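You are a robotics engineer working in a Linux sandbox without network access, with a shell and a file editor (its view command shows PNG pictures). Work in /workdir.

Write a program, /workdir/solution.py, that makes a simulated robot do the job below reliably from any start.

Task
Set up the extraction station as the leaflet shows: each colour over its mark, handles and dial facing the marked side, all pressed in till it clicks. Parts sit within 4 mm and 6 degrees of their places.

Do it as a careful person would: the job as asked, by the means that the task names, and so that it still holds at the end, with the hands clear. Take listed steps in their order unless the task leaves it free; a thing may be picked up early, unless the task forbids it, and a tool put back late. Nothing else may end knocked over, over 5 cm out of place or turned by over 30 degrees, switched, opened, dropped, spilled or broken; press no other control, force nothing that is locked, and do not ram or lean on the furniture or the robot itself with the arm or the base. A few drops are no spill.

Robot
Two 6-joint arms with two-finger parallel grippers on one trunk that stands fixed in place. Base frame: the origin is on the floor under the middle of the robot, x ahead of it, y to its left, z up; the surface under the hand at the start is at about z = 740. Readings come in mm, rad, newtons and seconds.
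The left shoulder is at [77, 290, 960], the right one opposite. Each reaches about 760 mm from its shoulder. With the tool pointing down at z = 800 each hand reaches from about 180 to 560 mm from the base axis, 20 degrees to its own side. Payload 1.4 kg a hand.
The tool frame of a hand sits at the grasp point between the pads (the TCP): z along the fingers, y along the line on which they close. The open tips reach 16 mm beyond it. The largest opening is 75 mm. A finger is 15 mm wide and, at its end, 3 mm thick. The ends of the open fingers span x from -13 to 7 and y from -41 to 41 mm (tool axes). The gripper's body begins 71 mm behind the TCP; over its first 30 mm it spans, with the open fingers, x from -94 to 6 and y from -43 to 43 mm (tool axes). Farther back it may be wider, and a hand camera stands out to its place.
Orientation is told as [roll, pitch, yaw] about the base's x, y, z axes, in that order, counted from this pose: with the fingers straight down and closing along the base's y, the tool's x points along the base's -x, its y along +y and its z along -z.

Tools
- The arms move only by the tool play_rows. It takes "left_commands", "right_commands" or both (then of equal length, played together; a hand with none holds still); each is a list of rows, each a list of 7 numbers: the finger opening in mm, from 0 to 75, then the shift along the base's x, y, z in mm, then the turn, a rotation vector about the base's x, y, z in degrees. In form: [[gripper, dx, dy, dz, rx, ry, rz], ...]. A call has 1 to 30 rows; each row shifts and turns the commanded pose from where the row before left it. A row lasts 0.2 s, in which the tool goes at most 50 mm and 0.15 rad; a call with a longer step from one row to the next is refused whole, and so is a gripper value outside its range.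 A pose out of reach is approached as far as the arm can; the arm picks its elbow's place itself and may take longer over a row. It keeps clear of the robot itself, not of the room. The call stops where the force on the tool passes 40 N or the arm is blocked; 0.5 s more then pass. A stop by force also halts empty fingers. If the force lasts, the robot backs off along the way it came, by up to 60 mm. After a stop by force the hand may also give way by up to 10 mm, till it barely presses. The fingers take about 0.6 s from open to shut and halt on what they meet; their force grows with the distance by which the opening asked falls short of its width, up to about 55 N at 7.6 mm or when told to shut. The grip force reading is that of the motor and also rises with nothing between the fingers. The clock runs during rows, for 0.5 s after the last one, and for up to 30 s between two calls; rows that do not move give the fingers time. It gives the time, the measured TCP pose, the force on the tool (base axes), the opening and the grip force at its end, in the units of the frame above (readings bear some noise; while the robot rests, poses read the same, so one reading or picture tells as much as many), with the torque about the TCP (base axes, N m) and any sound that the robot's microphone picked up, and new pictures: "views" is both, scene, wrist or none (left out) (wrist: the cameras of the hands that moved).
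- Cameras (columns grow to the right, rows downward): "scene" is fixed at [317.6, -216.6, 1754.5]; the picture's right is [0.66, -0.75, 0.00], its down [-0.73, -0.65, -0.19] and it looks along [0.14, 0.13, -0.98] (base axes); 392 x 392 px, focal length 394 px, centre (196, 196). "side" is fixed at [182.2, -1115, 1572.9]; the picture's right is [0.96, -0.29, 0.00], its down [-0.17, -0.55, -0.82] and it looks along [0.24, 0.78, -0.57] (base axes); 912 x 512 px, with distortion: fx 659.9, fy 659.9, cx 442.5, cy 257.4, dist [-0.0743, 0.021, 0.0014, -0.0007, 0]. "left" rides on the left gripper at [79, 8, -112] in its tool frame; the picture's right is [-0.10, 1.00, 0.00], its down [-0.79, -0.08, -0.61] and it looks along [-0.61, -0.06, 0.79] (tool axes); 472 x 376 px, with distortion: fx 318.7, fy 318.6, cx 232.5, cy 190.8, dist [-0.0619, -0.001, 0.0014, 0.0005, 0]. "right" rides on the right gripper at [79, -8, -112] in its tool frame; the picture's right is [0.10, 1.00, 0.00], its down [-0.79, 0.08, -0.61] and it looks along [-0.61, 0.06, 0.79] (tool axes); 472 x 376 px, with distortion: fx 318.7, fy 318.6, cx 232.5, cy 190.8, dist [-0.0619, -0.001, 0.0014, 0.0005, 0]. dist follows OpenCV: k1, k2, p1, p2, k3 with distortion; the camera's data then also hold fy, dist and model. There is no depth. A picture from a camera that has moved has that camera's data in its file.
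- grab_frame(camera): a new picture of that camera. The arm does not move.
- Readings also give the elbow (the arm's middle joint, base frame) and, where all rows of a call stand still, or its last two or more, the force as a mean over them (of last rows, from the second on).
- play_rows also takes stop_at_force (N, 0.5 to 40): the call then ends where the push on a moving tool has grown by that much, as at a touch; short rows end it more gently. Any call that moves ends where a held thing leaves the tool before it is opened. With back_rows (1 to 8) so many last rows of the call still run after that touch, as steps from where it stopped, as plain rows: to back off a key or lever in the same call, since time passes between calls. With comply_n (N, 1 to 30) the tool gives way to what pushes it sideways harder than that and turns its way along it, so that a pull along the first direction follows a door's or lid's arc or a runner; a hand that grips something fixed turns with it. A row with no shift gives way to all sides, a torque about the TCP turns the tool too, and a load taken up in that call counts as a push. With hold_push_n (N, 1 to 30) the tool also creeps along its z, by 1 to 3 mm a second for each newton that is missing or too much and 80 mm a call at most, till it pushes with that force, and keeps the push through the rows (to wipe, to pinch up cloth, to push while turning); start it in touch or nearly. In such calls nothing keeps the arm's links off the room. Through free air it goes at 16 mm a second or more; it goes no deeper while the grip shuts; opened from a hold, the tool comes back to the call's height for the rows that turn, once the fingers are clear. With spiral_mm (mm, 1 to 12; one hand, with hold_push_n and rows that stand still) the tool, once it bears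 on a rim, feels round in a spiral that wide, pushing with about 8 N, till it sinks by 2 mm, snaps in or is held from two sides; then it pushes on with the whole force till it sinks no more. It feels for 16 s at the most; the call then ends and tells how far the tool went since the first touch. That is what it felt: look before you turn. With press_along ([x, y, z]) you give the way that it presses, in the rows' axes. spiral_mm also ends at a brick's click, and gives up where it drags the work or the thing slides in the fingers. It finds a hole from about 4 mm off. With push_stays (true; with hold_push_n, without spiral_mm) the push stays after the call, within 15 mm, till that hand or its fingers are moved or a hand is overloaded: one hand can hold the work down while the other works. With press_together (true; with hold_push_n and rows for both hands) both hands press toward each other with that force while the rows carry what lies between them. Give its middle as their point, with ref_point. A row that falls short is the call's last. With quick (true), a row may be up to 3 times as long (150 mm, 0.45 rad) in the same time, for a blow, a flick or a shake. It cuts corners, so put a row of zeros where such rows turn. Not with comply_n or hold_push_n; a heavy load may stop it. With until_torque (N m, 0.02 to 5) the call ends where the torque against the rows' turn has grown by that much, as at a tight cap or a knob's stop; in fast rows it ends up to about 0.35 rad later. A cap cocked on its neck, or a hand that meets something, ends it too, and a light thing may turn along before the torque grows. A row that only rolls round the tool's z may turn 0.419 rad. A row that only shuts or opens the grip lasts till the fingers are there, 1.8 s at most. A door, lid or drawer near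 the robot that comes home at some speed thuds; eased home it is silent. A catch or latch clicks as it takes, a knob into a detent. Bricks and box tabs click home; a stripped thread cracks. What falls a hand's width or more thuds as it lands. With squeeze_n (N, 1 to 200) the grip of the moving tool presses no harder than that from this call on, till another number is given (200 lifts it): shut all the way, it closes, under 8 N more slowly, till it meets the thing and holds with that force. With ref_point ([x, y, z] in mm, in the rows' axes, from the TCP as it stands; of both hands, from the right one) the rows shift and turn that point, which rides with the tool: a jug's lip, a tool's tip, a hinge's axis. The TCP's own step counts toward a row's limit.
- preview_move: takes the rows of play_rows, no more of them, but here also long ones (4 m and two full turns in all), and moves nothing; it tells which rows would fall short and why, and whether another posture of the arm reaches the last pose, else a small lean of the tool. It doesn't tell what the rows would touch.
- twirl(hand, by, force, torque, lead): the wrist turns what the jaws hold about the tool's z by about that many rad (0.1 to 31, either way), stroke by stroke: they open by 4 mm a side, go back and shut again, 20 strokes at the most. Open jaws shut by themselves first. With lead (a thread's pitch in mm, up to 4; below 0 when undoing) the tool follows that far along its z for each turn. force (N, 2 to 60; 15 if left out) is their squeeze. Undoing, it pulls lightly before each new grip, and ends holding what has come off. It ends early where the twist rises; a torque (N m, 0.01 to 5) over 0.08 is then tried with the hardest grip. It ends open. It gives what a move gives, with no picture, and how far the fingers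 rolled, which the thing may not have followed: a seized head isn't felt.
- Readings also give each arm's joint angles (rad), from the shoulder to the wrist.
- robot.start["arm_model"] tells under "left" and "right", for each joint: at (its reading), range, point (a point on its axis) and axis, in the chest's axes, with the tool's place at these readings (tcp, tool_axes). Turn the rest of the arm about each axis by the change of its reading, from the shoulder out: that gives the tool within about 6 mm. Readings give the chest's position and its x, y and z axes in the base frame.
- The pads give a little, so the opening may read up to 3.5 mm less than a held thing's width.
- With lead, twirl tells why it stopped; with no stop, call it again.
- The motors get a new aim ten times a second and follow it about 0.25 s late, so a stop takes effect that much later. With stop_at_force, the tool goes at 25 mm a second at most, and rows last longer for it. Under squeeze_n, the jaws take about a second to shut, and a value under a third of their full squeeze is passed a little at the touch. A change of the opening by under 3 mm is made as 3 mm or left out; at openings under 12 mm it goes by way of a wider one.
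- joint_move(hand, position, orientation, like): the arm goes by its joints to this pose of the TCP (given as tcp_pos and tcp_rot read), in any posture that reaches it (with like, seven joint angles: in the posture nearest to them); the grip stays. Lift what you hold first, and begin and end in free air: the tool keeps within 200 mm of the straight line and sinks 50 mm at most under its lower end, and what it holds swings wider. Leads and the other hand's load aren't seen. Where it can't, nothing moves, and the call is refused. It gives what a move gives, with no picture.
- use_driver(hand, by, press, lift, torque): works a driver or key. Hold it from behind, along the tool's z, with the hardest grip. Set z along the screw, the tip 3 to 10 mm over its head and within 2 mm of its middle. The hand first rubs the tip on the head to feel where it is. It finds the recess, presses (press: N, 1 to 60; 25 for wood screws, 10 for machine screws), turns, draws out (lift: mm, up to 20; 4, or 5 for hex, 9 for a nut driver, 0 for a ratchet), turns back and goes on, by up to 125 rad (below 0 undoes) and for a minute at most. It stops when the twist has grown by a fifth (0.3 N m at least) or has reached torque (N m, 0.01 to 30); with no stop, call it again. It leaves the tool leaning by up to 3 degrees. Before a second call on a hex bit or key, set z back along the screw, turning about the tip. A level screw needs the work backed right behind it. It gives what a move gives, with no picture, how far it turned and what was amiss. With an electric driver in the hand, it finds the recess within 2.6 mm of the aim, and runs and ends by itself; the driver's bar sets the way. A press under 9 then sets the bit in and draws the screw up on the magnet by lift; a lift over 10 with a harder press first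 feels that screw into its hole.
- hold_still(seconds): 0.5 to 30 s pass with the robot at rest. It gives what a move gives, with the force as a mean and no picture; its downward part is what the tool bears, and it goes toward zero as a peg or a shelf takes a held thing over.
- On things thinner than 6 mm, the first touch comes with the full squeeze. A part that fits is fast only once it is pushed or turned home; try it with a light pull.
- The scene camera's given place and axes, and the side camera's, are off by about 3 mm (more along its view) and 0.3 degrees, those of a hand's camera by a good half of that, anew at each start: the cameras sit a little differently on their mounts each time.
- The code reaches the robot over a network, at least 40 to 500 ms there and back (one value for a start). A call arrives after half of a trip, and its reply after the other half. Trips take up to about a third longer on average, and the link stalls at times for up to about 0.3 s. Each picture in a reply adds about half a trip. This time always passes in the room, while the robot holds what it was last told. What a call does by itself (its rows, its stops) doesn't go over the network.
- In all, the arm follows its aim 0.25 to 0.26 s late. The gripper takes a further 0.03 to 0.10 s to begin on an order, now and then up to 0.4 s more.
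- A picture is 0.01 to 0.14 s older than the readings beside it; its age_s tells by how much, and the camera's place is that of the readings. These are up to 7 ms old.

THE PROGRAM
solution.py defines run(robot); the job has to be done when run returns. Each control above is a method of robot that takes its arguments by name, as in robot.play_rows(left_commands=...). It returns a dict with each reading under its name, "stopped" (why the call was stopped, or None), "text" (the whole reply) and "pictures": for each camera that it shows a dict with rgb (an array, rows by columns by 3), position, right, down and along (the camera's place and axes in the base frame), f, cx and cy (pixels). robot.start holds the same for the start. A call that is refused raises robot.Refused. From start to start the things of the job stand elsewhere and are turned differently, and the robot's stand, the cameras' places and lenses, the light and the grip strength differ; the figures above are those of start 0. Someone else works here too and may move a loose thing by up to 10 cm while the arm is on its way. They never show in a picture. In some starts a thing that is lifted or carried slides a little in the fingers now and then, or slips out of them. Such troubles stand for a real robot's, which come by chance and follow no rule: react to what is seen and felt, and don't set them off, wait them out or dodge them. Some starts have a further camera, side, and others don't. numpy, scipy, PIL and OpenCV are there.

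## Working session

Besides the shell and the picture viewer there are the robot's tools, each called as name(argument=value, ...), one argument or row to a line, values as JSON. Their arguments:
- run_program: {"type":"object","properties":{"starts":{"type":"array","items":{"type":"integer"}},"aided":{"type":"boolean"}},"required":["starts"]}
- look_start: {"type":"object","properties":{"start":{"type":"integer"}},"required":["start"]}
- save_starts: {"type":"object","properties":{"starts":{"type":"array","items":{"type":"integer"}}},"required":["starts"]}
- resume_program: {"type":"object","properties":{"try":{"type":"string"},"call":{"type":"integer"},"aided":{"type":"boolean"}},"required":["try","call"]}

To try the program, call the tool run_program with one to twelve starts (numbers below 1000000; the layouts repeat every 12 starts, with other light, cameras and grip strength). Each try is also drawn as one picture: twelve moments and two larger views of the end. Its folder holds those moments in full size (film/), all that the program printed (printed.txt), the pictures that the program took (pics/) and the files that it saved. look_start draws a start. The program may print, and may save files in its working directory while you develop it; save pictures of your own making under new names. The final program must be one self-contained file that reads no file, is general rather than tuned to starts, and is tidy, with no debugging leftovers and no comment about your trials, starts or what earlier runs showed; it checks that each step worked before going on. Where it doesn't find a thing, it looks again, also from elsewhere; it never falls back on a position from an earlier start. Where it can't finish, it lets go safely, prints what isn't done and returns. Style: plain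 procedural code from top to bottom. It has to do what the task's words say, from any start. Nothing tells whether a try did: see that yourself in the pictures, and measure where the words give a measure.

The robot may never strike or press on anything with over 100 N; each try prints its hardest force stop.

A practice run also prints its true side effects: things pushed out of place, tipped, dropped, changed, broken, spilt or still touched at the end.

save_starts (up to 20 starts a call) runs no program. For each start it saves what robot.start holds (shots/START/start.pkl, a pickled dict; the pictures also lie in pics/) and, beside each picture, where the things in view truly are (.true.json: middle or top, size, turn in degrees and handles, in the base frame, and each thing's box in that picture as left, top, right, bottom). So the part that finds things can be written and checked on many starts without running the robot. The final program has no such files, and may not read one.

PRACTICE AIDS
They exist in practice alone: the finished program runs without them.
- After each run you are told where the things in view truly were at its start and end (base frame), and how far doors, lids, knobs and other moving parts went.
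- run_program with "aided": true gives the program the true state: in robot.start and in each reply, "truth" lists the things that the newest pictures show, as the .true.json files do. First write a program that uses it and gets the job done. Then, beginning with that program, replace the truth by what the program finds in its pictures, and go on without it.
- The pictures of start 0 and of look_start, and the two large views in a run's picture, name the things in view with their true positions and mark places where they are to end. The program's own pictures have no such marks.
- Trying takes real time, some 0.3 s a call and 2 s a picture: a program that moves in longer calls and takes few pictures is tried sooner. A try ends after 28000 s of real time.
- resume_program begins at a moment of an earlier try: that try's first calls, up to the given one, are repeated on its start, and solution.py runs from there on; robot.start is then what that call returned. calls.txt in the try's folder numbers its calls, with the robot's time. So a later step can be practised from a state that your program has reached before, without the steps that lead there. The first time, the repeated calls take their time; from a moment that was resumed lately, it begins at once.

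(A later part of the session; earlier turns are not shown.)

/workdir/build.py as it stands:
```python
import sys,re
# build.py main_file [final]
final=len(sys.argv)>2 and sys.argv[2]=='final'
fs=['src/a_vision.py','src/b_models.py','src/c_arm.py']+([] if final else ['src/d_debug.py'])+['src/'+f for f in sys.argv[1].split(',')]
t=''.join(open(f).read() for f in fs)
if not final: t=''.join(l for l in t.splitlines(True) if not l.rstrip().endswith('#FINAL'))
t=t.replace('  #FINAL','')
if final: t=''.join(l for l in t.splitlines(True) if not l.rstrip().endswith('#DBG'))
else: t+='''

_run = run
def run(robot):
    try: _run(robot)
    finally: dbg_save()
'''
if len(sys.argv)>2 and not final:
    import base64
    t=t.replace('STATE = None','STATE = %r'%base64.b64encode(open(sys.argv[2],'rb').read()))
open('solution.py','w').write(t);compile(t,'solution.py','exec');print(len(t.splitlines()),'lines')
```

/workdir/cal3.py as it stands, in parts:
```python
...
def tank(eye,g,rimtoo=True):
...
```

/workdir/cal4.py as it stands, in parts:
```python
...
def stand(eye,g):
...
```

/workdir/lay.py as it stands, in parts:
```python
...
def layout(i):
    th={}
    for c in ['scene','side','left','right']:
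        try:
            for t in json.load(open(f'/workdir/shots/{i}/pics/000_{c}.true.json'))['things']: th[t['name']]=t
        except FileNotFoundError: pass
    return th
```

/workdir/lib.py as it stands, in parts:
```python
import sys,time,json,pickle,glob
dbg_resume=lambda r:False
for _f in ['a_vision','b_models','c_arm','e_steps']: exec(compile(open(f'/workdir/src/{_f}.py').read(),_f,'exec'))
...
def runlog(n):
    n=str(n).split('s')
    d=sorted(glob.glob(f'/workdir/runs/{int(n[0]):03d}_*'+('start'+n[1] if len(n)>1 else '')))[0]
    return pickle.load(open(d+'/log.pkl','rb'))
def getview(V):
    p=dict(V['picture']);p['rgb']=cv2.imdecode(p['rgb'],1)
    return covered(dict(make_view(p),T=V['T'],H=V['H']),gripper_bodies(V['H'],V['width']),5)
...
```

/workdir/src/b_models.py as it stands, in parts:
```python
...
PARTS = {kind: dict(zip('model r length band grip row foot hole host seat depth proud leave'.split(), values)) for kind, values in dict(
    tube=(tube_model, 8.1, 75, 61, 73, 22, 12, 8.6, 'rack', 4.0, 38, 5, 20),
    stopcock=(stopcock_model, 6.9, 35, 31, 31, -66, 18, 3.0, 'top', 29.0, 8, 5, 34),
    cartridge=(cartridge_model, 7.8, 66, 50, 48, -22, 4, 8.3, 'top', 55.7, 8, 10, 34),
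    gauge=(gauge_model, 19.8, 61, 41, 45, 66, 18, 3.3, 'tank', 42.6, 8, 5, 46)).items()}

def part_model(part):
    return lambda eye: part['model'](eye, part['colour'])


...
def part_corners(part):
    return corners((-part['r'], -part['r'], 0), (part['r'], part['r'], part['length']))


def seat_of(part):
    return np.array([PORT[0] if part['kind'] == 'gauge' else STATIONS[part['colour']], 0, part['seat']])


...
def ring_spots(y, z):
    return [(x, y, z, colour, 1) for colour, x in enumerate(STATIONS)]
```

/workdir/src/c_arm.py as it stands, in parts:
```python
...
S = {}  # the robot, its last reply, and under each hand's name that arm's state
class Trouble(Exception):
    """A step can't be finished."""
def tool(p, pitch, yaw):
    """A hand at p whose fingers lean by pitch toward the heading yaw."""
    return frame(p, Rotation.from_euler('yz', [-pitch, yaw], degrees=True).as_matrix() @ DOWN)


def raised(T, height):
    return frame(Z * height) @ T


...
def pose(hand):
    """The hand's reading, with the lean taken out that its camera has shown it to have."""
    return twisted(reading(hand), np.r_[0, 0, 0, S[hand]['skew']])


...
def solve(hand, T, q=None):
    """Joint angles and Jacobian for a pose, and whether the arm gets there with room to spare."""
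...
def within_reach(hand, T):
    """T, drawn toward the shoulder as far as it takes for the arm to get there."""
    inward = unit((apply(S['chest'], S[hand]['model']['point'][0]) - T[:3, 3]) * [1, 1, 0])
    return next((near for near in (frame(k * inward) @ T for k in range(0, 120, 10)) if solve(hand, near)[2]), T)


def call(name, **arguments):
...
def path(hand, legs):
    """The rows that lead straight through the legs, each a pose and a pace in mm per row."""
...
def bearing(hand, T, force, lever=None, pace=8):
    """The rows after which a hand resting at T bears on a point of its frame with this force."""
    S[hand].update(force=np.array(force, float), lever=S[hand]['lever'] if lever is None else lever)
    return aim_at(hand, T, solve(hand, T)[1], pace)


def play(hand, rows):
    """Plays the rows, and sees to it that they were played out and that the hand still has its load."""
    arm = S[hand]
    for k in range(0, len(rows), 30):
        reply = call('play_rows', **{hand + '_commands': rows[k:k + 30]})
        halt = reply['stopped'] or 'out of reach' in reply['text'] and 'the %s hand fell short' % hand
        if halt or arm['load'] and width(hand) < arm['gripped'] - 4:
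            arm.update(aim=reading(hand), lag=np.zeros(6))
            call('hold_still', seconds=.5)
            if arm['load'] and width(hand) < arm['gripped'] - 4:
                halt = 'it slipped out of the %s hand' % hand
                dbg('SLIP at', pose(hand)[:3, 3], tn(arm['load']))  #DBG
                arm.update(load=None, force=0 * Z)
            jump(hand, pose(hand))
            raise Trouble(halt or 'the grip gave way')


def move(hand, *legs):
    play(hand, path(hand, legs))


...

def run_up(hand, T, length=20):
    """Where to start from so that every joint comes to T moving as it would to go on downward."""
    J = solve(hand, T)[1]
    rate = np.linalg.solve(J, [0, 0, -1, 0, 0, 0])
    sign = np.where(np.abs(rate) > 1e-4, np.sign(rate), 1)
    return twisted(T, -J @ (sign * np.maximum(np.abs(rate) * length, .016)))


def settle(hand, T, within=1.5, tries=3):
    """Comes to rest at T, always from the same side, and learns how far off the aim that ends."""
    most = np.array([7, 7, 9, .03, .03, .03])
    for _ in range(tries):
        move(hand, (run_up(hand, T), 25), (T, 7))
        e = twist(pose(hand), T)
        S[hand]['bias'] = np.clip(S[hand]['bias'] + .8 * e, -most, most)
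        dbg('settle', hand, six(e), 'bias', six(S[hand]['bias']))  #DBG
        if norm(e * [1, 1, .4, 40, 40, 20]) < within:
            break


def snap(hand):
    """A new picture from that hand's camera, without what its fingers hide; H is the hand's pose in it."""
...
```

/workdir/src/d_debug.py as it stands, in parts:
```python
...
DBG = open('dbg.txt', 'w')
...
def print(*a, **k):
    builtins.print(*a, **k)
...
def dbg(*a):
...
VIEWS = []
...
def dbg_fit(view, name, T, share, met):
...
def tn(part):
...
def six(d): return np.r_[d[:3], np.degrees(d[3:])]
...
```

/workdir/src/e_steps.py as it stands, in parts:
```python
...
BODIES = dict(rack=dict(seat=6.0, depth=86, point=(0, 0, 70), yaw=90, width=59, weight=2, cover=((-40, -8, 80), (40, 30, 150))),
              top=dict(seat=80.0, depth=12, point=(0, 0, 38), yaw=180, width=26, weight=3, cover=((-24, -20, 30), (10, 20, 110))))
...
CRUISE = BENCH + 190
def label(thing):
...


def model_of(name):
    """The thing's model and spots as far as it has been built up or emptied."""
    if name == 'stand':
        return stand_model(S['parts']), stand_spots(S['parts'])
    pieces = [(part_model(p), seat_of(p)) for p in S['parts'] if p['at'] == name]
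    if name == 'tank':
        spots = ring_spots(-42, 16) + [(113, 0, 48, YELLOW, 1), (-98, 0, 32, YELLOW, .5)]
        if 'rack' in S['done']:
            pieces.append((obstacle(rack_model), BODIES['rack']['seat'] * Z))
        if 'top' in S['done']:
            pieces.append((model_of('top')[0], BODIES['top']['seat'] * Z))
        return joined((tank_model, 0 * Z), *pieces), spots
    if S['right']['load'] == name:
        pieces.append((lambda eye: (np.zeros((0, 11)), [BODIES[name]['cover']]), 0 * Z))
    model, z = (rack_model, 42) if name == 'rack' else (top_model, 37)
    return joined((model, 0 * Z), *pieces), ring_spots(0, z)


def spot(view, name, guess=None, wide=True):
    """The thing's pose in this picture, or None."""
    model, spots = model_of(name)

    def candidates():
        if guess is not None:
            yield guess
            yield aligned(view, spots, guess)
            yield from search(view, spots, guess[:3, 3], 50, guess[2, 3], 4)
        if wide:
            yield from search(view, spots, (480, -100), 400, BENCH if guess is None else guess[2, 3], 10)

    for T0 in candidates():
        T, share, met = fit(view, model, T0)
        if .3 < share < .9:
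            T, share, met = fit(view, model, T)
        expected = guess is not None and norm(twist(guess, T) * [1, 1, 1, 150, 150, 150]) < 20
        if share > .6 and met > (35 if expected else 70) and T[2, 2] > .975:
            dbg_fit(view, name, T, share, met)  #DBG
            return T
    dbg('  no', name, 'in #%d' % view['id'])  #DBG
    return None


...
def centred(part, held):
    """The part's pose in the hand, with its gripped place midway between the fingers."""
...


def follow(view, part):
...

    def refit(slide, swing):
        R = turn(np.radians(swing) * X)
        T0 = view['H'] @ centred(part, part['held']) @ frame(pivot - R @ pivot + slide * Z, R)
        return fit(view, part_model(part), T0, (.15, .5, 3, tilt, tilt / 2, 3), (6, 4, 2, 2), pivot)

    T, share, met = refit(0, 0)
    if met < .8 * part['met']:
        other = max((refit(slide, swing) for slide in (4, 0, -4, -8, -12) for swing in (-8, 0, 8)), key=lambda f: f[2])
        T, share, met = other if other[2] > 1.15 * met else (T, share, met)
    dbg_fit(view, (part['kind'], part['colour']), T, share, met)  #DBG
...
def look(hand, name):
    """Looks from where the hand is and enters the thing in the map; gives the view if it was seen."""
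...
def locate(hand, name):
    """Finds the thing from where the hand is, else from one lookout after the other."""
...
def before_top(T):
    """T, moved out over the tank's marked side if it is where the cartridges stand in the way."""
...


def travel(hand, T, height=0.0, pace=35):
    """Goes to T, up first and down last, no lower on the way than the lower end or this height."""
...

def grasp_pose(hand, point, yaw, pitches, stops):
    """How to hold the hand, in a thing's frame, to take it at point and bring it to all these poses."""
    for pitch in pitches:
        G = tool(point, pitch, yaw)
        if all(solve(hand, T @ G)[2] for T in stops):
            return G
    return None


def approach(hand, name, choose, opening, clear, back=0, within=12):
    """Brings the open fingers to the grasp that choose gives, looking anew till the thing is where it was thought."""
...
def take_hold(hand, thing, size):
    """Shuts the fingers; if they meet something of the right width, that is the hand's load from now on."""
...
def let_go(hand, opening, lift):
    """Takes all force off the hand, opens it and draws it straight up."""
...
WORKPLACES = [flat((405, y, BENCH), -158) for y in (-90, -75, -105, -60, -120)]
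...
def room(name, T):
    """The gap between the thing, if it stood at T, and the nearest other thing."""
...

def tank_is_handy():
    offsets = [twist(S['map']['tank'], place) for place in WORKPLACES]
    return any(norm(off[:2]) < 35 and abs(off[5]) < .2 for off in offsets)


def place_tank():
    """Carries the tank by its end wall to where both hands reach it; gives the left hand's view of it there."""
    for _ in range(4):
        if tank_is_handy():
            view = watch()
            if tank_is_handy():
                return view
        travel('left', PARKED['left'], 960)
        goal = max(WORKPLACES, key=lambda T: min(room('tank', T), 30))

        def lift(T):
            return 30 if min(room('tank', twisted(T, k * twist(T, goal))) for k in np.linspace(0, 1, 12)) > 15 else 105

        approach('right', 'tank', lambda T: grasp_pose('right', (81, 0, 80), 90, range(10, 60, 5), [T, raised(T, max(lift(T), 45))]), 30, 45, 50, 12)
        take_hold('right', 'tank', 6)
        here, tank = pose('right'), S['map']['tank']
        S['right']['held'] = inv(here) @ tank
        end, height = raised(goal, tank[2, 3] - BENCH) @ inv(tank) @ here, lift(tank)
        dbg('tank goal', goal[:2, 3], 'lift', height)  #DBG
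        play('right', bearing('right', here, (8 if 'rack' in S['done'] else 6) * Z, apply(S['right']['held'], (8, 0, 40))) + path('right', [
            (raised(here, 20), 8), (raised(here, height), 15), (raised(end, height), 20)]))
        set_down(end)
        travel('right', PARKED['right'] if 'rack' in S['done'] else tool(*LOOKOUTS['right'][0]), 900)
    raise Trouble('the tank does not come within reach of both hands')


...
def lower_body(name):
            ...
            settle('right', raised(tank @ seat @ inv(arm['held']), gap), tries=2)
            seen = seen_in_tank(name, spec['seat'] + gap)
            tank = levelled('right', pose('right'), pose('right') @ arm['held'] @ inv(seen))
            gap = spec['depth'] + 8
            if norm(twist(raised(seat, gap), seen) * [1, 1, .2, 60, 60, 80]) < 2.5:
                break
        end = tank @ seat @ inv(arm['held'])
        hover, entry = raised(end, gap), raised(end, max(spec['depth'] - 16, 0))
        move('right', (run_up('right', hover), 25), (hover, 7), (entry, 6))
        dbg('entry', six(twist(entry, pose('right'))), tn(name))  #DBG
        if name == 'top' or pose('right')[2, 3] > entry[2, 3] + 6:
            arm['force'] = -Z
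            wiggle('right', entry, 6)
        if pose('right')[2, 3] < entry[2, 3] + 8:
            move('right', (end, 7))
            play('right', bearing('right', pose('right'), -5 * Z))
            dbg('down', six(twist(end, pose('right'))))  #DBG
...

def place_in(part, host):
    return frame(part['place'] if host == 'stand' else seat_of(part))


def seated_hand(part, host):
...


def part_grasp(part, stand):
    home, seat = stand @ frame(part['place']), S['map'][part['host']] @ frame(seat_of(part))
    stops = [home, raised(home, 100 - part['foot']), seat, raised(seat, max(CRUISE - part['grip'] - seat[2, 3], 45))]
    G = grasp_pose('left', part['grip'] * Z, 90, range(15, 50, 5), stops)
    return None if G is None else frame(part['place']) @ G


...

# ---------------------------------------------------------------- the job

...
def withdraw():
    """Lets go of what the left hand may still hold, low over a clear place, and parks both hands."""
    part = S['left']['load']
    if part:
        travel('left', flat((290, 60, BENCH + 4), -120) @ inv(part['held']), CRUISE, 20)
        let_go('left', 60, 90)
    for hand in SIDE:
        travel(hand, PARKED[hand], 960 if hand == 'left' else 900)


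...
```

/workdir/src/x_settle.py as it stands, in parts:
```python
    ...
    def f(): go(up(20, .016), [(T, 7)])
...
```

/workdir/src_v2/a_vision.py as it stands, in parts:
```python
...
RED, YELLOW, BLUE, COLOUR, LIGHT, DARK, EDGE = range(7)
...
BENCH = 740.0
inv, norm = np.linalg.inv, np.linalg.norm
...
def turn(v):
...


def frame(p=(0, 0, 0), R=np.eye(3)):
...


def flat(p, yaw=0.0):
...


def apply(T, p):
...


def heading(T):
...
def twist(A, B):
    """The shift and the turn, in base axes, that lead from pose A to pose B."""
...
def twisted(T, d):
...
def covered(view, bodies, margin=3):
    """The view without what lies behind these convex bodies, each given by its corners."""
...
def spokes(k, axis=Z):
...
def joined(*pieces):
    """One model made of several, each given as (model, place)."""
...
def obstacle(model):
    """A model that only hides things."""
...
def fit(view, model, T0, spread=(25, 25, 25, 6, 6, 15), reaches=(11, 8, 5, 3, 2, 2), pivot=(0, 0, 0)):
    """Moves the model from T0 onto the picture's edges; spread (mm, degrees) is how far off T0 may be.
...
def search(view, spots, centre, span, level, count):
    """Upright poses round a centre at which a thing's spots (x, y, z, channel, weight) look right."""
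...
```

```bash
cd /workdir && cat > an15.py <<'EOF'
from lib import *
for y in (-60,-90,-120):
  W=flat((405,y,740),-158);print('y',y)
  for kind,host,z in (('tube','rack',6),('stopcock','top',80),('cartridge','top',80),('gauge','tank',0)):
    p=PARTS[kind]
    for x in ([113] if kind=='gauge' else [48,-48]):
        seat=W@frame((x,0,z+p['seat']))
        row=[]
        for pitch in range(15,50,5):
            G=tool(p['grip']*Z,pitch,90)
            a=solve('left',seat@G);b=solve('left',raised(seat,max(CRUISE-p['grip']-seat[2,3],45))@G);c=solve('left',raised(seat,p['depth']+27)@G)
            row.append('%d:%.2f/%.2f/%.2f%s'%(pitch,a[0][2],c[0][2],b[0][2],'' if a[2] and b[2] else 'x'))
        print('  ',kind,x,*row)
EOF
OMP_NUM_THREADS=1 python3 an15.py; grep -h "approach stand pitch" runs/022*/printed.txt | awk '{print $6}' | sort | uniq -c
```

```text
y -60
   tube 48 15:1.21/1.04/0.85 20:1.37/1.21/1.06 25:1.51/1.37/1.24 30:1.64/1.51/1.39 35:1.75/1.64/1.53 40:1.86/1.76/1.65 45:1.96/1.87/1.77
   tube -48 15:0.85/0.54/0.42x 20:1.06/0.86/0.60 25:1.23/1.06/0.89 30:1.37/1.23/1.09 35:1.50/1.38/1.25 40:1.62/1.51/1.39 45:1.72/1.62/1.52
   stopcock 48 15:1.06/0.92/0.85 20:1.24/1.12/1.06 25:1.39/1.29/1.24 30:1.53/1.44/1.39 35:1.66/1.57/1.53 40:1.77/1.69/1.65 45:1.88/1.81/1.77
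   stopcock -48 15:0.60/0.14/0.42x 20:0.89/0.71/0.60 25:1.09/0.96/0.89 30:1.25/1.14/1.09 35:1.40/1.30/1.25 40:1.52/1.44/1.39 45:1.64/1.56/1.52
   cartridge 48 15:0.88/0.64/0.54 20:1.09/0.92/0.86 25:1.26/1.12/1.07 30:1.41/1.28/1.24 35:1.54/1.43/1.39 40:1.67/1.57/1.53 45:1.79/1.69/1.66
   cartridge -48 15:0.44/0.36/0.34x 20:0.65/0.39/0.40x 25:0.92/0.71/0.62 30:1.11/0.95/0.90 35:1.27/1.14/1.10 40:1.41/1.30/1.26 45:1.54/1.44/1.40
   gauge 113 15:1.32/1.24/1.00 20:1.47/1.39/1.19 25:1.60/1.53/1.35 30:1.73/1.66/1.49 35:1.84/1.79/1.62 40:1.95/1.90/1.75 45:2.05/2.00/1.86
y -90
   tube 48 15:1.00/0.77/0.42x 20:1.19/1.01/0.82 25:1.35/1.20/1.05 30:1.50/1.36/1.23 35:1.62/1.51/1.39 40:1.74/1.63/1.53 45:1.85/1.75/1.66
   tube -48 15:0.50/0.43/0.36x 20:0.85/0.54/0.40x 25:1.06/0.87/0.62 30:1.23/1.08/0.91 35:1.38/1.25/1.11 40:1.51/1.39/1.28 45:1.62/1.52/1.42
   stopcock 48 15:0.81/0.60/0.42x 20:1.04/0.90/0.82 25:1.23/1.11/1.05 30:1.38/1.28/1.23 35:1.52/1.43/1.39 40:1.65/1.57/1.53 45:1.77/1.69/1.66
   stopcock -48 15:0.45/0.38/0.36x 20:0.61/0.35/0.40x 25:0.90/0.73/0.62 30:1.10/0.98/0.91 35:1.27/1.16/1.11 40:1.41/1.32/1.28 45:1.54/1.46/1.42
   cartridge 48 15:0.51/0.41/0.40x 20:0.86/0.61/0.49x 25:1.08/0.91/0.85 30:1.25/1.12/1.07 35:1.41/1.29/1.25 40:1.55/1.44/1.40 45:1.67/1.57/1.54
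   cartridge -48 15:0.37/0.34/0.34x 20:0.42/0.34/0.34x 25:0.67/0.16/0.38x 30:0.94/0.74/0.66 35:1.13/0.99/0.93 40:1.30/1.17/1.13 45:1.44/1.33/1.29
   gauge 113 15:1.11/1.02/0.70 20:1.28/1.21/0.97 25:1.44/1.37/1.16 30:1.58/1.51/1.33 35:1.70/1.65/1.48 40:1.82/1.77/1.62 45:1.92/1.88/1.74
y -120
   tube 48 15:0.69/0.16/0.46x 20:0.97/0.73/0.24x 25:1.17/0.99/0.80 30:1.33/1.19/1.04 35:1.48/1.35/1.23 40:1.61/1.50/1.39 45:1.72/1.62/1.53
   tube -48 15:0.36/0.42/0.35x 20:0.48/0.43/0.36x 25:0.84/0.55/0.37x 30:1.06/0.88/0.65 35:1.23/1.09/0.93 40:1.38/1.26/1.13 45:1.50/1.40/1.29
   stopcock 48 15:0.19/0.48/0.46x 20:0.77/0.54/0.24x 25:1.02/0.88/0.80 30:1.21/1.10/1.04 35:1.37/1.28/1.23 40:1.51/1.43/1.39 45:1.64/1.57/1.53
   stopcock -48 15:0.43/0.38/0.35x 20:0.44/0.38/0.36x 25:0.61/0.15/0.37x 30:0.91/0.75/0.65 35:1.11/0.99/0.93 40:1.28/1.18/1.13 45:1.42/1.34/1.29
   cartridge 48 15:0.47/0.41/0.39x 20:0.44/0.44/0.43x 25:0.84/0.58/0.45x 30:1.07/0.90/0.84 35:1.25/1.12/1.07 40:1.41/1.29/1.25 45:1.54/1.44/1.41
   cartridge -48 15:0.36/0.34/0.34x 20:0.37/0.34/0.34x 25:0.39/0.34/0.34x 30:0.69/0.24/0.32x 35:0.96/0.77/0.70 40:1.15/1.01/0.97 45:1.31/1.20/1.16
   gauge 113 15:0.83/0.69/0.11x 20:1.06/0.97/0.63 25:1.25/1.17/0.93 30:1.41/1.34/1.14 35:1.55/1.49/1.32 40:1.67/1.62/1.47 45:1.79/1.74/1.60
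     13 15.00
     46 20.00
     56 25.00
     39 30.00
      8 35.00
```

```bash
cd /workdir && cat lay.py; grep -h "tank goal" runs/02[12]*/printed.txt | cut -d' ' -f3- | sort | uniq -c; cat > an16.py <<'EOF'
from lib import *
import lay
for i in range(12):
    Ly=lay.layout(i)
    if i==0: print(Ly)
EOF
OMP_NUM_THREADS=1 python3 an16.py | cut -c1-900
```

```text
import json,numpy as np
def layout(i):
    th={}
    for c in ['scene','side','left','right']:
        try:
            for t in json.load(open(f'/workdir/shots/{i}/pics/000_{c}.true.json'))['things']: th[t['name']]=t
        except FileNotFoundError: pass
    return th
      3 tank goal [ 405. -105.] lift 105
      4 tank goal [ 405. -105.] lift 30
      1 tank goal [405. -75.] lift 105
      3 tank goal [405. -90.] lift 105
      6 tank goal [405. -90.] lift 30
{'vacuum tank': {'name': 'vacuum tank', 'centre': [514.0, -146.0, 786.0], 'size': [233.0, 84.0, 92.0], 'yaw': -114.0, 'tilt': 0, 'foot_top_z': [740.0, 832.0], 'box': [129, 143, 275, 271]}, 'collecting rack': {'name': 'collecting rack', 'centre': [426.0, -401.0, 780.0], 'size': [153.0, 69.0, 80.0], 'yaw': -84.0, 'tilt': 0, 'foot_top_z': [740.0, 820.0], 'box': [-15, 78, 83, 142]}, 'tank top': {'name': 'tank top', 'centre': [576.0, -376.0, 758.0], 'size': [170.0, 86.0, 37.0], 'yaw': -93.0, 'tilt': 0, 'foot_top_z': [740.0, 777.0], 'box': [-10, 169, 95, 225]}, 'red fraction tube': {'name': 'red fraction tube', 'centre': [546.0, 90.0, 789.0], 'size': [16.0, 16.0, 75.0], 'yaw': -96.0, 'tilt': 0, 'foot_top_z': [752.0, 827.0]}, 'yellow fraction tube': {'name': 'yellow fraction tube', 'centre': [541.0, 46.0, 789.0], 'size': [16.0, 16.0, 75.0], 'yaw': -96.0, 'tilt': 0, 'foot_top_z': [752.0, 827.0]}
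```

```bash
cd /workdir && cat > an16.py <<'EOF'
from lib import *
import lay
S['done']=[]
for i in range(12):
    Ly=lay.layout(i);S['map']={}
    for n,k in (('tank','vacuum tank'),('rack','collecting rack'),('top','tank top'),('stand','cartridge stand')):
        t=Ly[k];S['map'][n]=flat((*t['centre'][:2],740),t['yaw'])@frame(-8.2*X if n=='tank' else 0*X)
    T=S['map']['tank'];goal=max(WORKPLACES,key=lambda T:min(room('tank',T),30))
    def gap(via): return min(room('tank',twisted(a,k*twist(a,b))) for a,b in ((T,via),(via,goal)) for k in np.linspace(0,1,7))
    mid=twisted(T,twist(T,goal)/2)
    print(i,T[:2,3],round(heading(T)),'rack',S['map']['rack'][:2,3],'stand',S['map']['stand'][:2,3],'goal',goal[1,3],'room',round(room('tank',T)),round(room('tank',goal)),
      [round(gap(frame(y*Y)@mid)) for y in (0,-20,20,-40,40)], [round(gap(flat((*(T[:2,3]+[dx,dy]),740),-140))) for dx,dy in ((0,0),(0,-25),(0,25),(-25,0))])
EOF
OMP_NUM_THREADS=1 python3 an16.py
```

```text
0 [ 517.3 -138.5] -114 rack [ 426. -401.] stand [524.  92.] goal -90.0 room 38 40 [36, 38, 16, 38, 0] [38, 38, 32, 38]
1 [ 542.6 -105.9] -80 rack [ 384. -359.] stand [464.  99.] goal -90.0 room 26 43 [15, 26, 0, 26, 0] [20, 26, 8, 21]
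2 [ 595.9 -113.3] -111 rack [ 462. -369.] stand [473. 101.] goal -90.0 room 51 47 [37, 43, 17, 26, 0] [47, 47, 42, 47]
3 [ 525.2 -131.3] -70 rack [ 438. -379.] stand [493.  97.] goal -90.0 room 47 41 [22, 35, 4, 21, 0] [41, 29, 34, 41]
4 [ 538.3 -130.8] -92 rack [ 374. -381.] stand [538.  86.] goal -105.0 room 31 38 [19, 31, 0, 27, 0] [31, 25, 23, 31]
5 [573.8 -87.3] -110 rack [ 385. -264.] stand [456. 137.] goal -90.0 room 40 33 [0, 0, 3, 0, 10] [0, 0, 8, 4]
6 [ 582.9 -118.8] -89 rack [ 456. -295.] stand [499.  88.] goal -90.0 room 22 33 [0, 0, 0, 0, 0] [0, 0, 6, 0]Traceback (most recent call last):
  File "/workdir/an16.py", line 7, in <module>
    t=Ly[k];S['map'][n]=flat((*t['centre'][:2],740),t['yaw'])@frame(-8.2*X if n=='tank' else 0*X)
      ~~^^^
KeyError: 'cartridge stand'
```

```bash
cd /workdir && cat > an16.py <<'EOF'
from lib import *
import lay
S['done']=[]
FOOTPRINTS = dict(tank=[((-85, -43), (85, 43)), ((-108, -12), (125, 12))], rack=[((-77, -34), (77, 34))], top=[((-85, -43), (85, 43))], stand=[((-66, -88), (66, 88))])
def room(name, T):
    points = apply(T, [(x, y, 0) for low, high in FOOTPRINTS[name] for x in np.linspace(low[0], high[0], 12) for y in np.linspace(low[1], high[1], 4)])
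    gaps = []
    for other in set(FOOTPRINTS) - {name, *S['done']}:
        local = apply(inv(S['map'][other]), points)[:, :2]
        gaps += [norm(local - np.clip(local, *box), axis=1).min() for box in FOOTPRINTS[other]]
    return min(gaps)
for i in range(12):
    Ly=lay.layout(i);S['map']={}
    for n,k in (('tank','vacuum tank'),('rack','collecting rack'),('top','tank top'),('stand','cartridge stand')):
        t=Ly.get(k) or dict(centre=[500,90],yaw=-90);S['map'][n]=flat((*t['centre'][:2],740),t['yaw'])@frame(-8.2*X if n=='tank' else 0*X)
    T=S['map']['tank'];goal=max(WORKPLACES,key=lambda T:min(room('tank',T),30))
    def gap(via): return min(room('tank',twisted(a,k*twist(a,b))) for a,b in ((T,via),(via,goal)) for k in np.linspace(0,1,7))
    mid=twisted(T,twist(T,goal)/2)
    print(i,T[:2,3],round(heading(T)),'rack',S['map']['rack'][:2,3],'stand',S['map']['stand'][:2,3],'goal',goal[1,3],'room',round(room('tank',T)),round(room('tank',goal)),
      [[round(gap(frame((x,y,0))@mid)) for y in (0,-20,20)] for x in (0,40,80)])
EOF
OMP_NUM_THREADS=1 python3 an16.py
```

```text
0 [ 517.3 -138.5] -114 rack [ 426. -401.] stand [524.  92.] goal -90.0 room 57 50 [[49, 50, 33], [48, 50, 29], [45, 50, 25]]
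1 [ 542.6 -105.9] -80 rack [ 384. -359.] stand [464.  99.] goal -90.0 room 28 51 [[25, 28, 9], [24, 28, 8], [24, 28, 14]]
2 [ 595.9 -113.3] -111 rack [ 462. -369.] stand [473. 101.] goal -90.0 room 66 52 [[50, 52, 31], [52, 52, 35], [52, 52, 42]]
3 [ 525.2 -131.3] -70 rack [ 438. -379.] stand [493.  97.] goal -90.0 room 48 47 [[38, 46, 18], [40, 47, 22], [42, 47, 25]]
4 [ 538.3 -130.8] -92 rack [ 374. -381.] stand [538.  86.] goal -105.0 room 38 42 [[34, 38, 15], [38, 38, 21], [38, 38, 27]]
5 [573.8 -87.3] -110 rack [ 385. -264.] stand [456. 137.] goal -90.0 room 53 32 [[6, 0, 17], [15, 6, 21], [14, 8, 19]]
6 [ 582.9 -118.8] -89 rack [ 456. -295.] stand [499.  88.] goal -90.0 room 21 44 [[0, 0, 3], [4, 0, 3], [13, 0, 4]]
7 [ 509.1 -107.8] -91 rack [ 410. -381.] stand [500.  90.] goal -90.0 room 24 42 [[21, 24, 7], [21, 24, 7], [21, 24, 7]]
8 [ 571.7 -127.5] -66 rack [ 429. -352.] stand [483.  90.] goal -90.0 room 31 43 [[16, 25, 0], [9, 24, 0], [15, 25, 0]]
9 [ 616.6 -115.2] -124 rack [ 432. -243.] stand [516.  96.] goal -75.0 room 63 28 [[0, 0, 0], [0, 0, 2], [0, 0, 8]]
10 [ 545.9 -118.1] -75 rack [ 417. -358.] stand [519.  92.] goal -90.0 room 37 41 [[26, 37, 8], [28, 37, 10], [29, 37, 12]]
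11 [ 529.3 -124.2] -71 rack [ 364. -269.] stand [510.  95.] goal -75.0 room 44 32 [[0, 0, 5], [4, 0, 6], [15, 5, 7]]
```

```bash
cd /workdir && cp -r src src_v3 && python3 - <<'EOF'
import re
def sub(path, a, b, n=1):
    t=open(path).read()
    assert t.count(a)>=1, (path,a)
    assert n!=1 or t.count(a)==1, (path,a,t.count(a))
    open(path,'w').write(t.replace(a,b))
E='src/e_steps.py';C='src/c_arm.py';B='src/b_models.py'
# --- arm
sub(C,'''    return twisted(T, -J @ (sign * np.maximum(np.abs(rate) * length, .016)))
''','''    return twisted(T, -J @ (sign * np.maximum(np.abs(rate) * length, [.016, .03, .03, .03, .016, .016])))
''')
sub(C,'''def run_up(hand, T, length=20):
    """Where to start from so that every joint comes to T moving as it would to go on downward."""''','''def run_up(hand, T):
    """The legs by which every joint comes to T moving as it would to go on downward."""''')
sub(C,'''    return twisted(T, -J @ (sign * np.maximum(np.abs(rate) * length, [.016, .03, .03, .03, .016, .016])))
''','''    start = twisted(T, -J @ (sign * np.maximum(np.abs(rate) * 22, [.016, .03, .03, .03, .016, .016])))
    return [(start, 25)] * 3 + [(T, 4)]
''')
sub(C,"move(hand, (run_up(hand, T), 25), (T, 7))","move(hand, *run_up(hand, T))")
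sub(C,"S[hand]['bias'] + .8 * e","S[hand]['bias'] + .7 * e")
sub(C,'''                halt = 'it slipped out of the %s hand' % hand
''','''                halt = 'what the %s hand held slipped out' % hand
                if isinstance(arm['load'], str):
                    T = pose(hand) @ arm['held']
                    S['map'][arm['load']] = flat((*T[:2, 3], BENCH), heading(T))
''')
sub(E,"move('right', (run_up('right', hover), 25), (hover, 7), (entry, 6))","move('right', *run_up('right', hover), (entry, 6))")
sub(B,"gauge=(gauge_model, 19.8, 61, 41, 45, 66, 18, 3.3, 'tank', 42.6, 8, 5, 46)","gauge=(gauge_model, 19.8, 61, 41, 50, 66, 18, 3.3, 'tank', 42.6, 8, 5, 45)")
# --- finding
sub(E,'''    pieces = [(part_model(p), seat_of(p)) for p in S['parts'] if p['at'] == name]
    if name == 'tank':
        spots = ring_spots(-42, 16) + [(113, 0, 48, YELLOW, 1), (-98, 0, 32, YELLOW, .5)]
        if 'rack' in S['done']:
            pieces.append((obstacle(rack_model), BODIES['rack']['seat'] * Z))
        if 'top' in S['done']:
            pieces.append((model_of('top')[0], BODIES['top']['seat'] * Z))
        return joined((tank_model, 0 * Z), *pieces), spots
''','''    fitted = [p for p in S['parts'] if p['at'] == name]
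    pieces = [(part_model(p), seat_of(p)) for p in fitted]
    spots = [(*(seat_of(p) + p['band'] * Z), p['colour'], .5) for p in fitted if p['kind'] != 'gauge']
    if name == 'tank':
        spots += ring_spots(-42, 16) + [(113, 0, 48, YELLOW, 1), (-98, 0, 32, YELLOW, .5)]
        if 'rack' in S['done']:
            pieces.append((obstacle(rack_model), BODIES['rack']['seat'] * Z))
        if 'top' in S['done']:
            model, upper = model_of('top')
            pieces.append((model, BODIES['top']['seat'] * Z))
            spots += [(x, y, z + BODIES['top']['seat'], colour, weight / 2) for x, y, z, colour, weight in upper]
        return joined((tank_model, 0 * Z), *pieces), spots
''')
sub(E,"return joined((model, 0 * Z), *pieces), ring_spots(0, z)","return joined((model, 0 * Z), *pieces), spots + ring_spots(0, z)")
sub(E,'''            yield from search(view, spots, guess[:3, 3], 50, guess[2, 3], 4)
''','''            yield from search(view, spots, guess[:3, 3], 50, guess[2, 3], 4)
            yield from (frame(view['T'][:3, :3] @ e) @ guess for e in 9 * spokes(6))
''')
sub(E,'''    for T0 in candidates():
        T, share, met = fit(view, model, T0)
''','''    best, most = None, .5
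    dbg_try(view, name, guess, wide)  #DBG
    for T0 in candidates():
        T, share, met = fit(view, model, T0)
''')
sub(E,'''        if share > .6 and met > (35 if expected else 70) and T[2, 2] > .975:
            dbg_fit(view, name, T, share, met)  #DBG
            return T
    dbg('  no', name, 'in #%d' % view['id'])  #DBG
    return None
''','''        if share > most and met > (35 if expected else 70) and T[2, 2] > .975:
            best, most = T, share
            most_met = met  #DBG
        if most > .68:
            break
    dbg('  no', name, 'in #%d' % view['id']) if best is None else dbg_fit(view, name, best, most, most_met)  #DBG
    return best
''')
sub(E,'''    def refit(slide, swing):
        R = turn(np.radians(swing) * X)
        T0 = view['H'] @ centred(part, part['held']) @ frame(pivot - R @ pivot + slide * Z, R)
        return fit(view, part_model(part), T0, (.15, .5, 3, tilt, tilt / 2, 3), (6, 4, 2, 2), pivot)

    T, share, met = refit(0, 0)
    if met < .8 * part['met']:
        other = max((refit(slide, swing) for slide in (4, 0, -4, -8, -12) for swing in (-8, 0, 8)), key=lambda f: f[2])
''','''    def refit(slide):
        T0 = view['H'] @ centred(part, part['held']) @ frame(slide * Z)
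        return fit(view, part_model(part), T0, (.15, .5, 3, tilt, tilt / 2, 3), (6, 4, 2, 2), pivot)

    T, share, met = refit(0)
    if met < .8 * part['met']:
        other = max(map(refit, (8, 4, -4, -8, -12)), key=lambda f: f[2])
''')
# --- grasp margin
sub(E,'''def grasp_pose(hand, point, yaw, pitches, stops):
    """How to hold the hand, in a thing's frame, to take it at point and bring it to all these poses."""
    for pitch in pitches:
        G = tool(point, pitch, yaw)
        if all(solve(hand, T @ G)[2] for T in stops):
            return G
    return None
''','''def grasp_pose(hand, point, yaw, pitches, stops):
    """How to hold the hand, in a thing's frame, to take it at point and bring it to all these poses.

    A nearly stretched arm is inexact, so a lean that leaves the elbow well bent comes first."""
    for bend in (.85, 0):
        for G in (tool(point, pitch, yaw) for pitch in pitches):
            if all(reached and q[2] > bend for q, _, reached in (solve(hand, T @ G) for T in stops)):
                return G
    return None
''')
# --- tank route
t=open(E).read()
a=t.index("FOOTPRINTS = dict(");b=t.index("def tank_is_handy")
t=t[:a]+'''FOOTPRINTS = dict(tank=[((-85, -43), (85, 43)), ((-108, -12), (125, 12))], rack=[((-77, -34), (77, 34))],
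                  top=[((-85, -43), (85, 43))], stand=[((-66, -88), (66, 88))])


def room(name, T):
    """The gap between the thing, if it stood at T, and the nearest other thing."""
    points = apply(T, [(x, y, 0) for low, high in FOOTPRINTS[name]
                       for x in np.linspace(low[0], high[0], 12) for y in np.linspace(low[1], high[1], 4)])
    gaps = []
    for other in set(FOOTPRINTS) - {name, *S['done']}:
        local = apply(inv(S['map'][other]), points)[:, :2]
        gaps += [norm(local - np.clip(local, *box), axis=1).min() for box in FOOTPRINTS[other]]
    return min(gaps)


def tank_route(start, goal):
    """The tank's pose half way, and its lift: low if there is room to pass between the other things."""
    def gap(via):
        return min(room('tank', twisted(via, k * twist(via, end))) for end in (start, goal) for k in np.linspace(0, .9, 7))

    middle = twisted(start, twist(start, goal) / 2)
    via = max((frame((x, y, 0)) @ middle for x in (0, 40) for y in (0, -20, 20)), key=lambda T: min(gap(T), 25))
    return (via, 30) if gap(via) > 15 else (middle, 105)


'''+t[b:]
open(E,'w').write(t)
sub(E,'''
        def lift(T):
            return 30 if min(room('tank', twisted(T, k * twist(T, goal))) for k in np.linspace(0, 1, 12)) > 15 else 105

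        approach('right', 'tank', lambda T: grasp_pose('right', (81, 0, 80), 90, range(10, 60, 5), [T, raised(T, max(lift(T), 45))]), 30, 45, 50, 12)
''','''        approach('right', 'tank', lambda T: tank_grasp(T, goal), 30, 45, 50)
''')
sub(E,'''def place_tank():''','''def tank_grasp(T, goal):
    via, lift = tank_route(T, goal)
    return grasp_pose('right', (81, 0, 80), 90, range(10, 60, 5), [T, raised(T, max(lift, 45)), raised(via, lift)])


def place_tank():''')
sub(E,'''        end, height = raised(goal, tank[2, 3] - BENCH) @ inv(tank) @ here, lift(tank)
        dbg('tank goal', goal[:2, 3], 'lift', height)  #DBG
        play('right', bearing('right', here, (8 if 'rack' in S['done'] else 6) * Z, apply(S['right']['held'], (8, 0, 40))) + path('right', [
            (raised(here, 20), 8), (raised(here, height), 15), (raised(end, height), 20)]))
''','''        goal = raised(goal, tank[2, 3] - BENCH)
        via, lift = tank_route(tank, goal)
        via, end = via @ inv(tank) @ here, goal @ inv(tank) @ here
        dbg('tank goal', goal[:2, 3], 'lift', lift)  #DBG
        rows = bearing('right', here, (8 if 'rack' in S['done'] else 6) * Z, apply(S['right']['held'], (8, 0, 40)))
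        play('right', rows + path('right', [(raised(here, 20), 8), (raised(here, lift), 15), (raised(via, lift), 20), (raised(end, lift), 20)]))
''')
# --- parts
t=open(E).read()
a=t.index("def part_grasp(");b=t.index("# ---------------------------------------------------------------- the job")
t=t[:a]+'''def part_grasp(part, T):
    """The grasp on the part, in the frame of the stand or the host in which it sits and whose pose is T."""
    home, seat = T @ place_in(part, part['at']), S['map'][part['host']] @ place_in(part, part['host'])
    stops = [seat, raised(seat, max(CRUISE - part['grip'] - seat[2, 3], 45))]
    if part['at'] == 'stand':
        stops += [home, raised(home, 100 - part['foot'])]
    G = grasp_pose('left', part['grip'] * Z, 90, range(15, 50, 5), stops)
    return None if G is None else place_in(part, part['at']) @ G


def take_part(part):
    """Grips the part where it sits and notes how it lies in the hand."""
    source, place = part['at'], place_in(part, part['at'])
    opening = 2 * part['r'] + 22 if source == 'stand' else part['leave']
    G = approach('left', source, lambda T: part_grasp(part, T), opening, 45, 0, 6)
    take_hold('left', part, 2 * part['r'])
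    view = snap('left')
    seen = spot(view, source, S['map'][source], False)
    T0 = (view['H'] @ inv(G) if seen is None else seen) @ place
    T0 = view['H'] @ centred(part, inv(view['H']) @ T0)
    spread = (1.5 if part['kind'] == 'tube' else .15, .6, .7 if source == 'stand' else 4, .7, 3, 5)
    T, share, met = fit(view, part_model(part), T0, spread, (6, 4, 2, 2), part['grip'] * Z)
    dbg_fit(view, (part['kind'], part['colour']), T, share, met)  #DBG
    part.update(held=inv(view['H']) @ (T if share > .5 else T0), met=met, at='hand')
    middle = apply(part['held'], part['grip'] * Z)[1]
    dbg('  held', six(twist(inv(place) @ G, inv(part['held']))), 'middle', middle, S['left']['middle'])  #DBG
    S['left']['middle'] += .7 * middle
    part['held'] = frame(-.7 * middle * Y) @ part['held']


def press(part, goal, forces):
    """Pushes harder step by step, till the part snaps in or slides in the fingers."""
    lever = apply(part['held'], part['grip'] * Z)
    for force in forces:
        short = pose('left')[2, 3] - goal[2, 3]
        if S['snapped'] or short < -7:
            break
        T = raised(goal, min(short, 3))
        rows = bearing('left', T, -force * Z, lever)
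        if force > 16:
            rows += bearing('left', T, -force * Z) * 3 + bearing('left', T, -13 * Z)
        play('left', rows)
        dbg('  push', force, six(twist(goal, pose('left'))), tn(part), tn('tank') if part['kind'] == 'gauge' else '', S['reply']['left_ft_force'])  #DBG


def come_near(part, host, gap):
    """Brings the held part to a little over its place, by way of a look from on high."""
    for _ in range(3):
        over = seated_hand(part, host)
        travel('left', before_top(raised(over, max(CRUISE - over[2, 3], 15))), CRUISE, 30)
        if look('left', host):
            break
        locate('left', host)
    if host == 'rack' and not tank_is_handy():
        raise Trouble('the tank has been moved')
    aside = S['map'][host][:3, 0] * (25 if host == 'tank' else 0)
    travel('left', frame(aside + (gap + 8) * Z) @ seated_hand(part, host), pose('left')[2, 3], 20)


def line_up(part, host, gap):
    """Looks and corrects till the held part hovers over its place."""
    for _ in range(8):
        expected = seated_hand(part, host)
        if not look('left', host) or norm(twist(expected, seated_hand(part, host))[:2]) > 20:
            dbg('  LOST SIGHT')  #DBG
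            come_near(part, host, gap)
            continue
        hover = raised(seated_hand(part, host), gap)
        dbg('  hover off', six(twist(pose('left'), hover)))  #DBG
        if norm(twist(pose('left'), hover) * [1, 1, .4, 50, 50, 30]) < 4.5:
            return
        settle('left', hover, tries=1)
    raise Trouble('the hand does not get over the %s' % host)


def insert(part, host):
    """Sets the held part into its place at the station, or back into the stand.

    Where it lands beside the hole, it is lifted and tried again, a little farther out each time."""
    gap = (26 - part['foot'] if host == 'stand' else part['depth']) + 7
    clicks, presses = host in ('top', 'tank'), 0
    come_near(part, host, gap)
    for k in range(20):
        line_up(part, host, gap)
        goal = frame(.55 * np.sqrt(max(k - 1, 0)) * turn(2.4 * k * Z) @ X) @ seated_hand(part, host)
        entry, S['snapped'] = raised(goal, gap - 15), False
        settle('left', raised(goal, gap - 4), 1.2)
        move('left', (entry, 4))
        off = twist(entry, pose('left'))
        dbg('  entry', k, six(off), tn(part))  #DBG
        if off[2] < 5 or off[2] < part['proud'] and norm(off[:2]) < 2.2:
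            move('left', (goal, 6)) if gap > 15 else None
            press(part, goal, PUSHES if clicks else (3, 6))
            if S['snapped'] if clicks else abs(pose('left')[2, 3] - goal[2, 3]) < 4:
                part['at'] = host
                return let_go('left', part['leave'], 45)
            presses += 1
        dbg('  MISSED', label(part))  #DBG
        play('left', bearing('left', pose('left'), 0 * Z))
        move('left', (raised(goal, gap + 3), 6))
        if presses > 2:
            break
    raise Trouble('it does not go home')


def misfit(view, part, host):
    """How far the part is from its place in the host, in mm and degrees; None if the view doesn't show it there."""
    if view is None:
        return None
    T0 = view['found'] @ place_in(part, host)
    fits = [fit(view, part_model(part), raised(T0, z), (1, 1, 4, 1, 1, 8), (6, 4, 2, 2)) for z in (0, 7)]
    T, share, met = max(fits, key=lambda f: f[2])
    dbg_fit(view, (part['kind'], part['colour']), T, share, met)  #DBG
    dbg('  sits', label(part), six(twist(T0, T)), share, tn(part), tn(host))  #DBG
    return (norm(twist(T0, T)[:3]), np.degrees(norm(twist(T0, T)[3:]))) if share > .4 else None


def inspect(part, host):
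    """Looks at the part's place in the host from before it, with the empty hand."""
    S['left']['opening'] = 75
    place = S['map'][host] @ place_in(part, host)
    T = place @ tool((0, -45, max(part['length'] + 35, CRUISE - 15 - place[2, 3])), 20, 90)
    travel('left', within_reach('left', T), CRUISE)
    return misfit(locate('left', host), part, host)


def sits(error):
    return error is not None and error[0] < 4 and error[1] < 6


def fit_part(part):
    host = part['host']
    if host == 'rack' and not tank_is_handy():
        place_tank()
    if part['at'] == 'hand' and not S['left']['load']:
        part['at'] = next((place for place in ('stand', host) if inspect(part, place)), 'hand')
        if part['at'] == 'hand':
            raise Trouble('it has fallen')
    if part['at'] == 'stand':
        take_part(part)
        here = pose('left')
        move('left', (raised(here, 30 - part['foot']), 6), (raised(here, 100 - part['foot']), 20))
    elif part['at'] == host:
        take_part(part)
        goal, S['snapped'] = seated_hand(part, host), False
        press(part, goal, (3, 6) if host == 'rack' else PUSHES[:5])
        part['at'] = host
        let_go('left', part['leave'], 45)
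    if part['at'] == 'hand':
        insert(part, host)
    if not sits(misfit(look('left', host), part, host)) and not sits(inspect(part, host)):
        raise Trouble('it does not sit right')


'''+t[b:]
t=t.replace('''def place_in(part, host):''','''PUSHES = (5, 10, 13, 16, 19, 22)  # N


def place_in(part, host):''')
open(E,'w').write(t)
open('src/d_debug.py','a').write('''def dbg_try(view, name, guess, wide):
    VIEWS[view['id']].setdefault('tries', []).append((name, guess, wide, [dict(p, model=None) for p in S['parts']], list(S['done']), S['right']['load'], cv2.imencode('.png', view['free'])[1]))
''')
EOF
sed -i 's/^dbg_resume=lambda r:False/dbg_resume=lambda r:False\ndbg_try=dbg=dbg_fit=lambda *a:None/' lib.py
python3 build.py e_steps.py
```

```text
1392 lines
```

```bash
cd /workdir && cat > sub.py <<'EOF'
E='src/e_steps.py';C='src/c_arm.py';B='src/b_models.py';A='src/a_vision.py';D='src/d_debug.py'
def sub(path, a, b):
    t=open(path).read()
    assert t.count(a)==1, (path,a,t.count(a))
    open(path,'w').write(t.replace(a,b))
def between(path,a,b,new):
    t=open(path).read();i=t.index(a);j=t.index(b,i) if b else len(t)
    open(path,'w').write(t[:i]+new+t[j:])
EOF
python3 - <<'EOF'
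exec(open('/workdir/sub.py').read())
between(E,'def inspect(','def sits(','''def inspect(part, host):
    """Takes the empty hand to another view of the part's place in the host."""
    T = S['map'][host] @ place_in(part, host) @ tool((20, -20, part['grip'] + 75), 25, 90)
    travel('left', within_reach('left', T), CRUISE)
    return misfit(locate('left', host), part, host)


''')
sub(E,'''        travel('left', flat((290, 60, BENCH + 4), -120) @ inv(part['held']), CRUISE, 20)
''','''        places = [flat((x, y, BENCH + 4), -110) for x in range(360, 580, 30) for y in range(-60, 160, 30)]
        place = max(places, key=lambda T: (solve('left', T @ inv(part['held']))[2], room('rack', T)))
        travel('left', place @ inv(part['held']), CRUISE, 20)
''')
sub(E,'''            move('left', (goal, 6)) if gap > 15 else None
''','''            if gap > 15:
                move('left', (goal, 6))
''')
sub(E,'''                return let_go('left', part['leave'], 45)
''','''                let_go('left', part['leave'], 45)
                return
''')
EOF
cat > an17.py <<'EOF'
from lib import *
# re-run spot on views that had failed: run view guessview name
for run,ids in (('22s16',[(88,85),(90,89),(98,91),(100,99)]),):
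    L,V=runlog(run)
    for i,g in ids:
        v=getview(V[i]);f=V[i]['fits'][0]
        S.update(parts=[dict(p,**PARTS[p['kind']]) for p in f[4]],done=f[5])
        v=covered(v,[apply(f[1],part_corners(PARTS['gauge']))]);v['id']=i
        G=[x for x in V[g]['fits'] if isinstance(x[0],str)][0];G=G[1] if G[0]=='tank' else raised(G[1],-80)
        G=flat(G[:3,3],heading(G))
        dbg_fit=lambda view,name,T,sh,met:print(run,i,name,T[:3,3],round(sh,2),int(met),six(twist(G,T)))
        dbg=print;six=lambda d:np.r_[d[:3],np.degrees(d[3:])]
        t=time.time();spot(v,'tank',G);print('   %.1fs'%(time.time()-t))
EOF
OMP_NUM_THREADS=1 python3 an17.py
```

```text
   0.7s
   8.0s
   0.6s
   0.8s
```

```bash
cd /workdir && sed -i 's/^        dbg_fit=lambda/        import lib;lib.dbg_fit=lambda/; s/^        dbg=print;/        lib.dbg=print;/' an17.py && OMP_NUM_THREADS=1 python3 an17.py
```

```text
22s16 88 tank [ 376.6 -123.5  742.8] 0.76 332 [-17.8   1.1  -8.7  -0.8   4.4  -0. ]
   0.6s
  no tank in #90
   5.4s
22s16 98 tank [ 382.3 -126.2  746.7] 0.77 343 [-29.6  -7.    2.3  -1.4   2.8  -1.3]
   0.6s
22s16 100 tank [ 382.3 -126.6  746.6] 0.74 145 [-29.   -8.5   3.3  -1.7   3.   -1.5]
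   0.8s
```

```bash
cd /workdir && python3 build.py e_steps.py
```

```text
1394 lines
```

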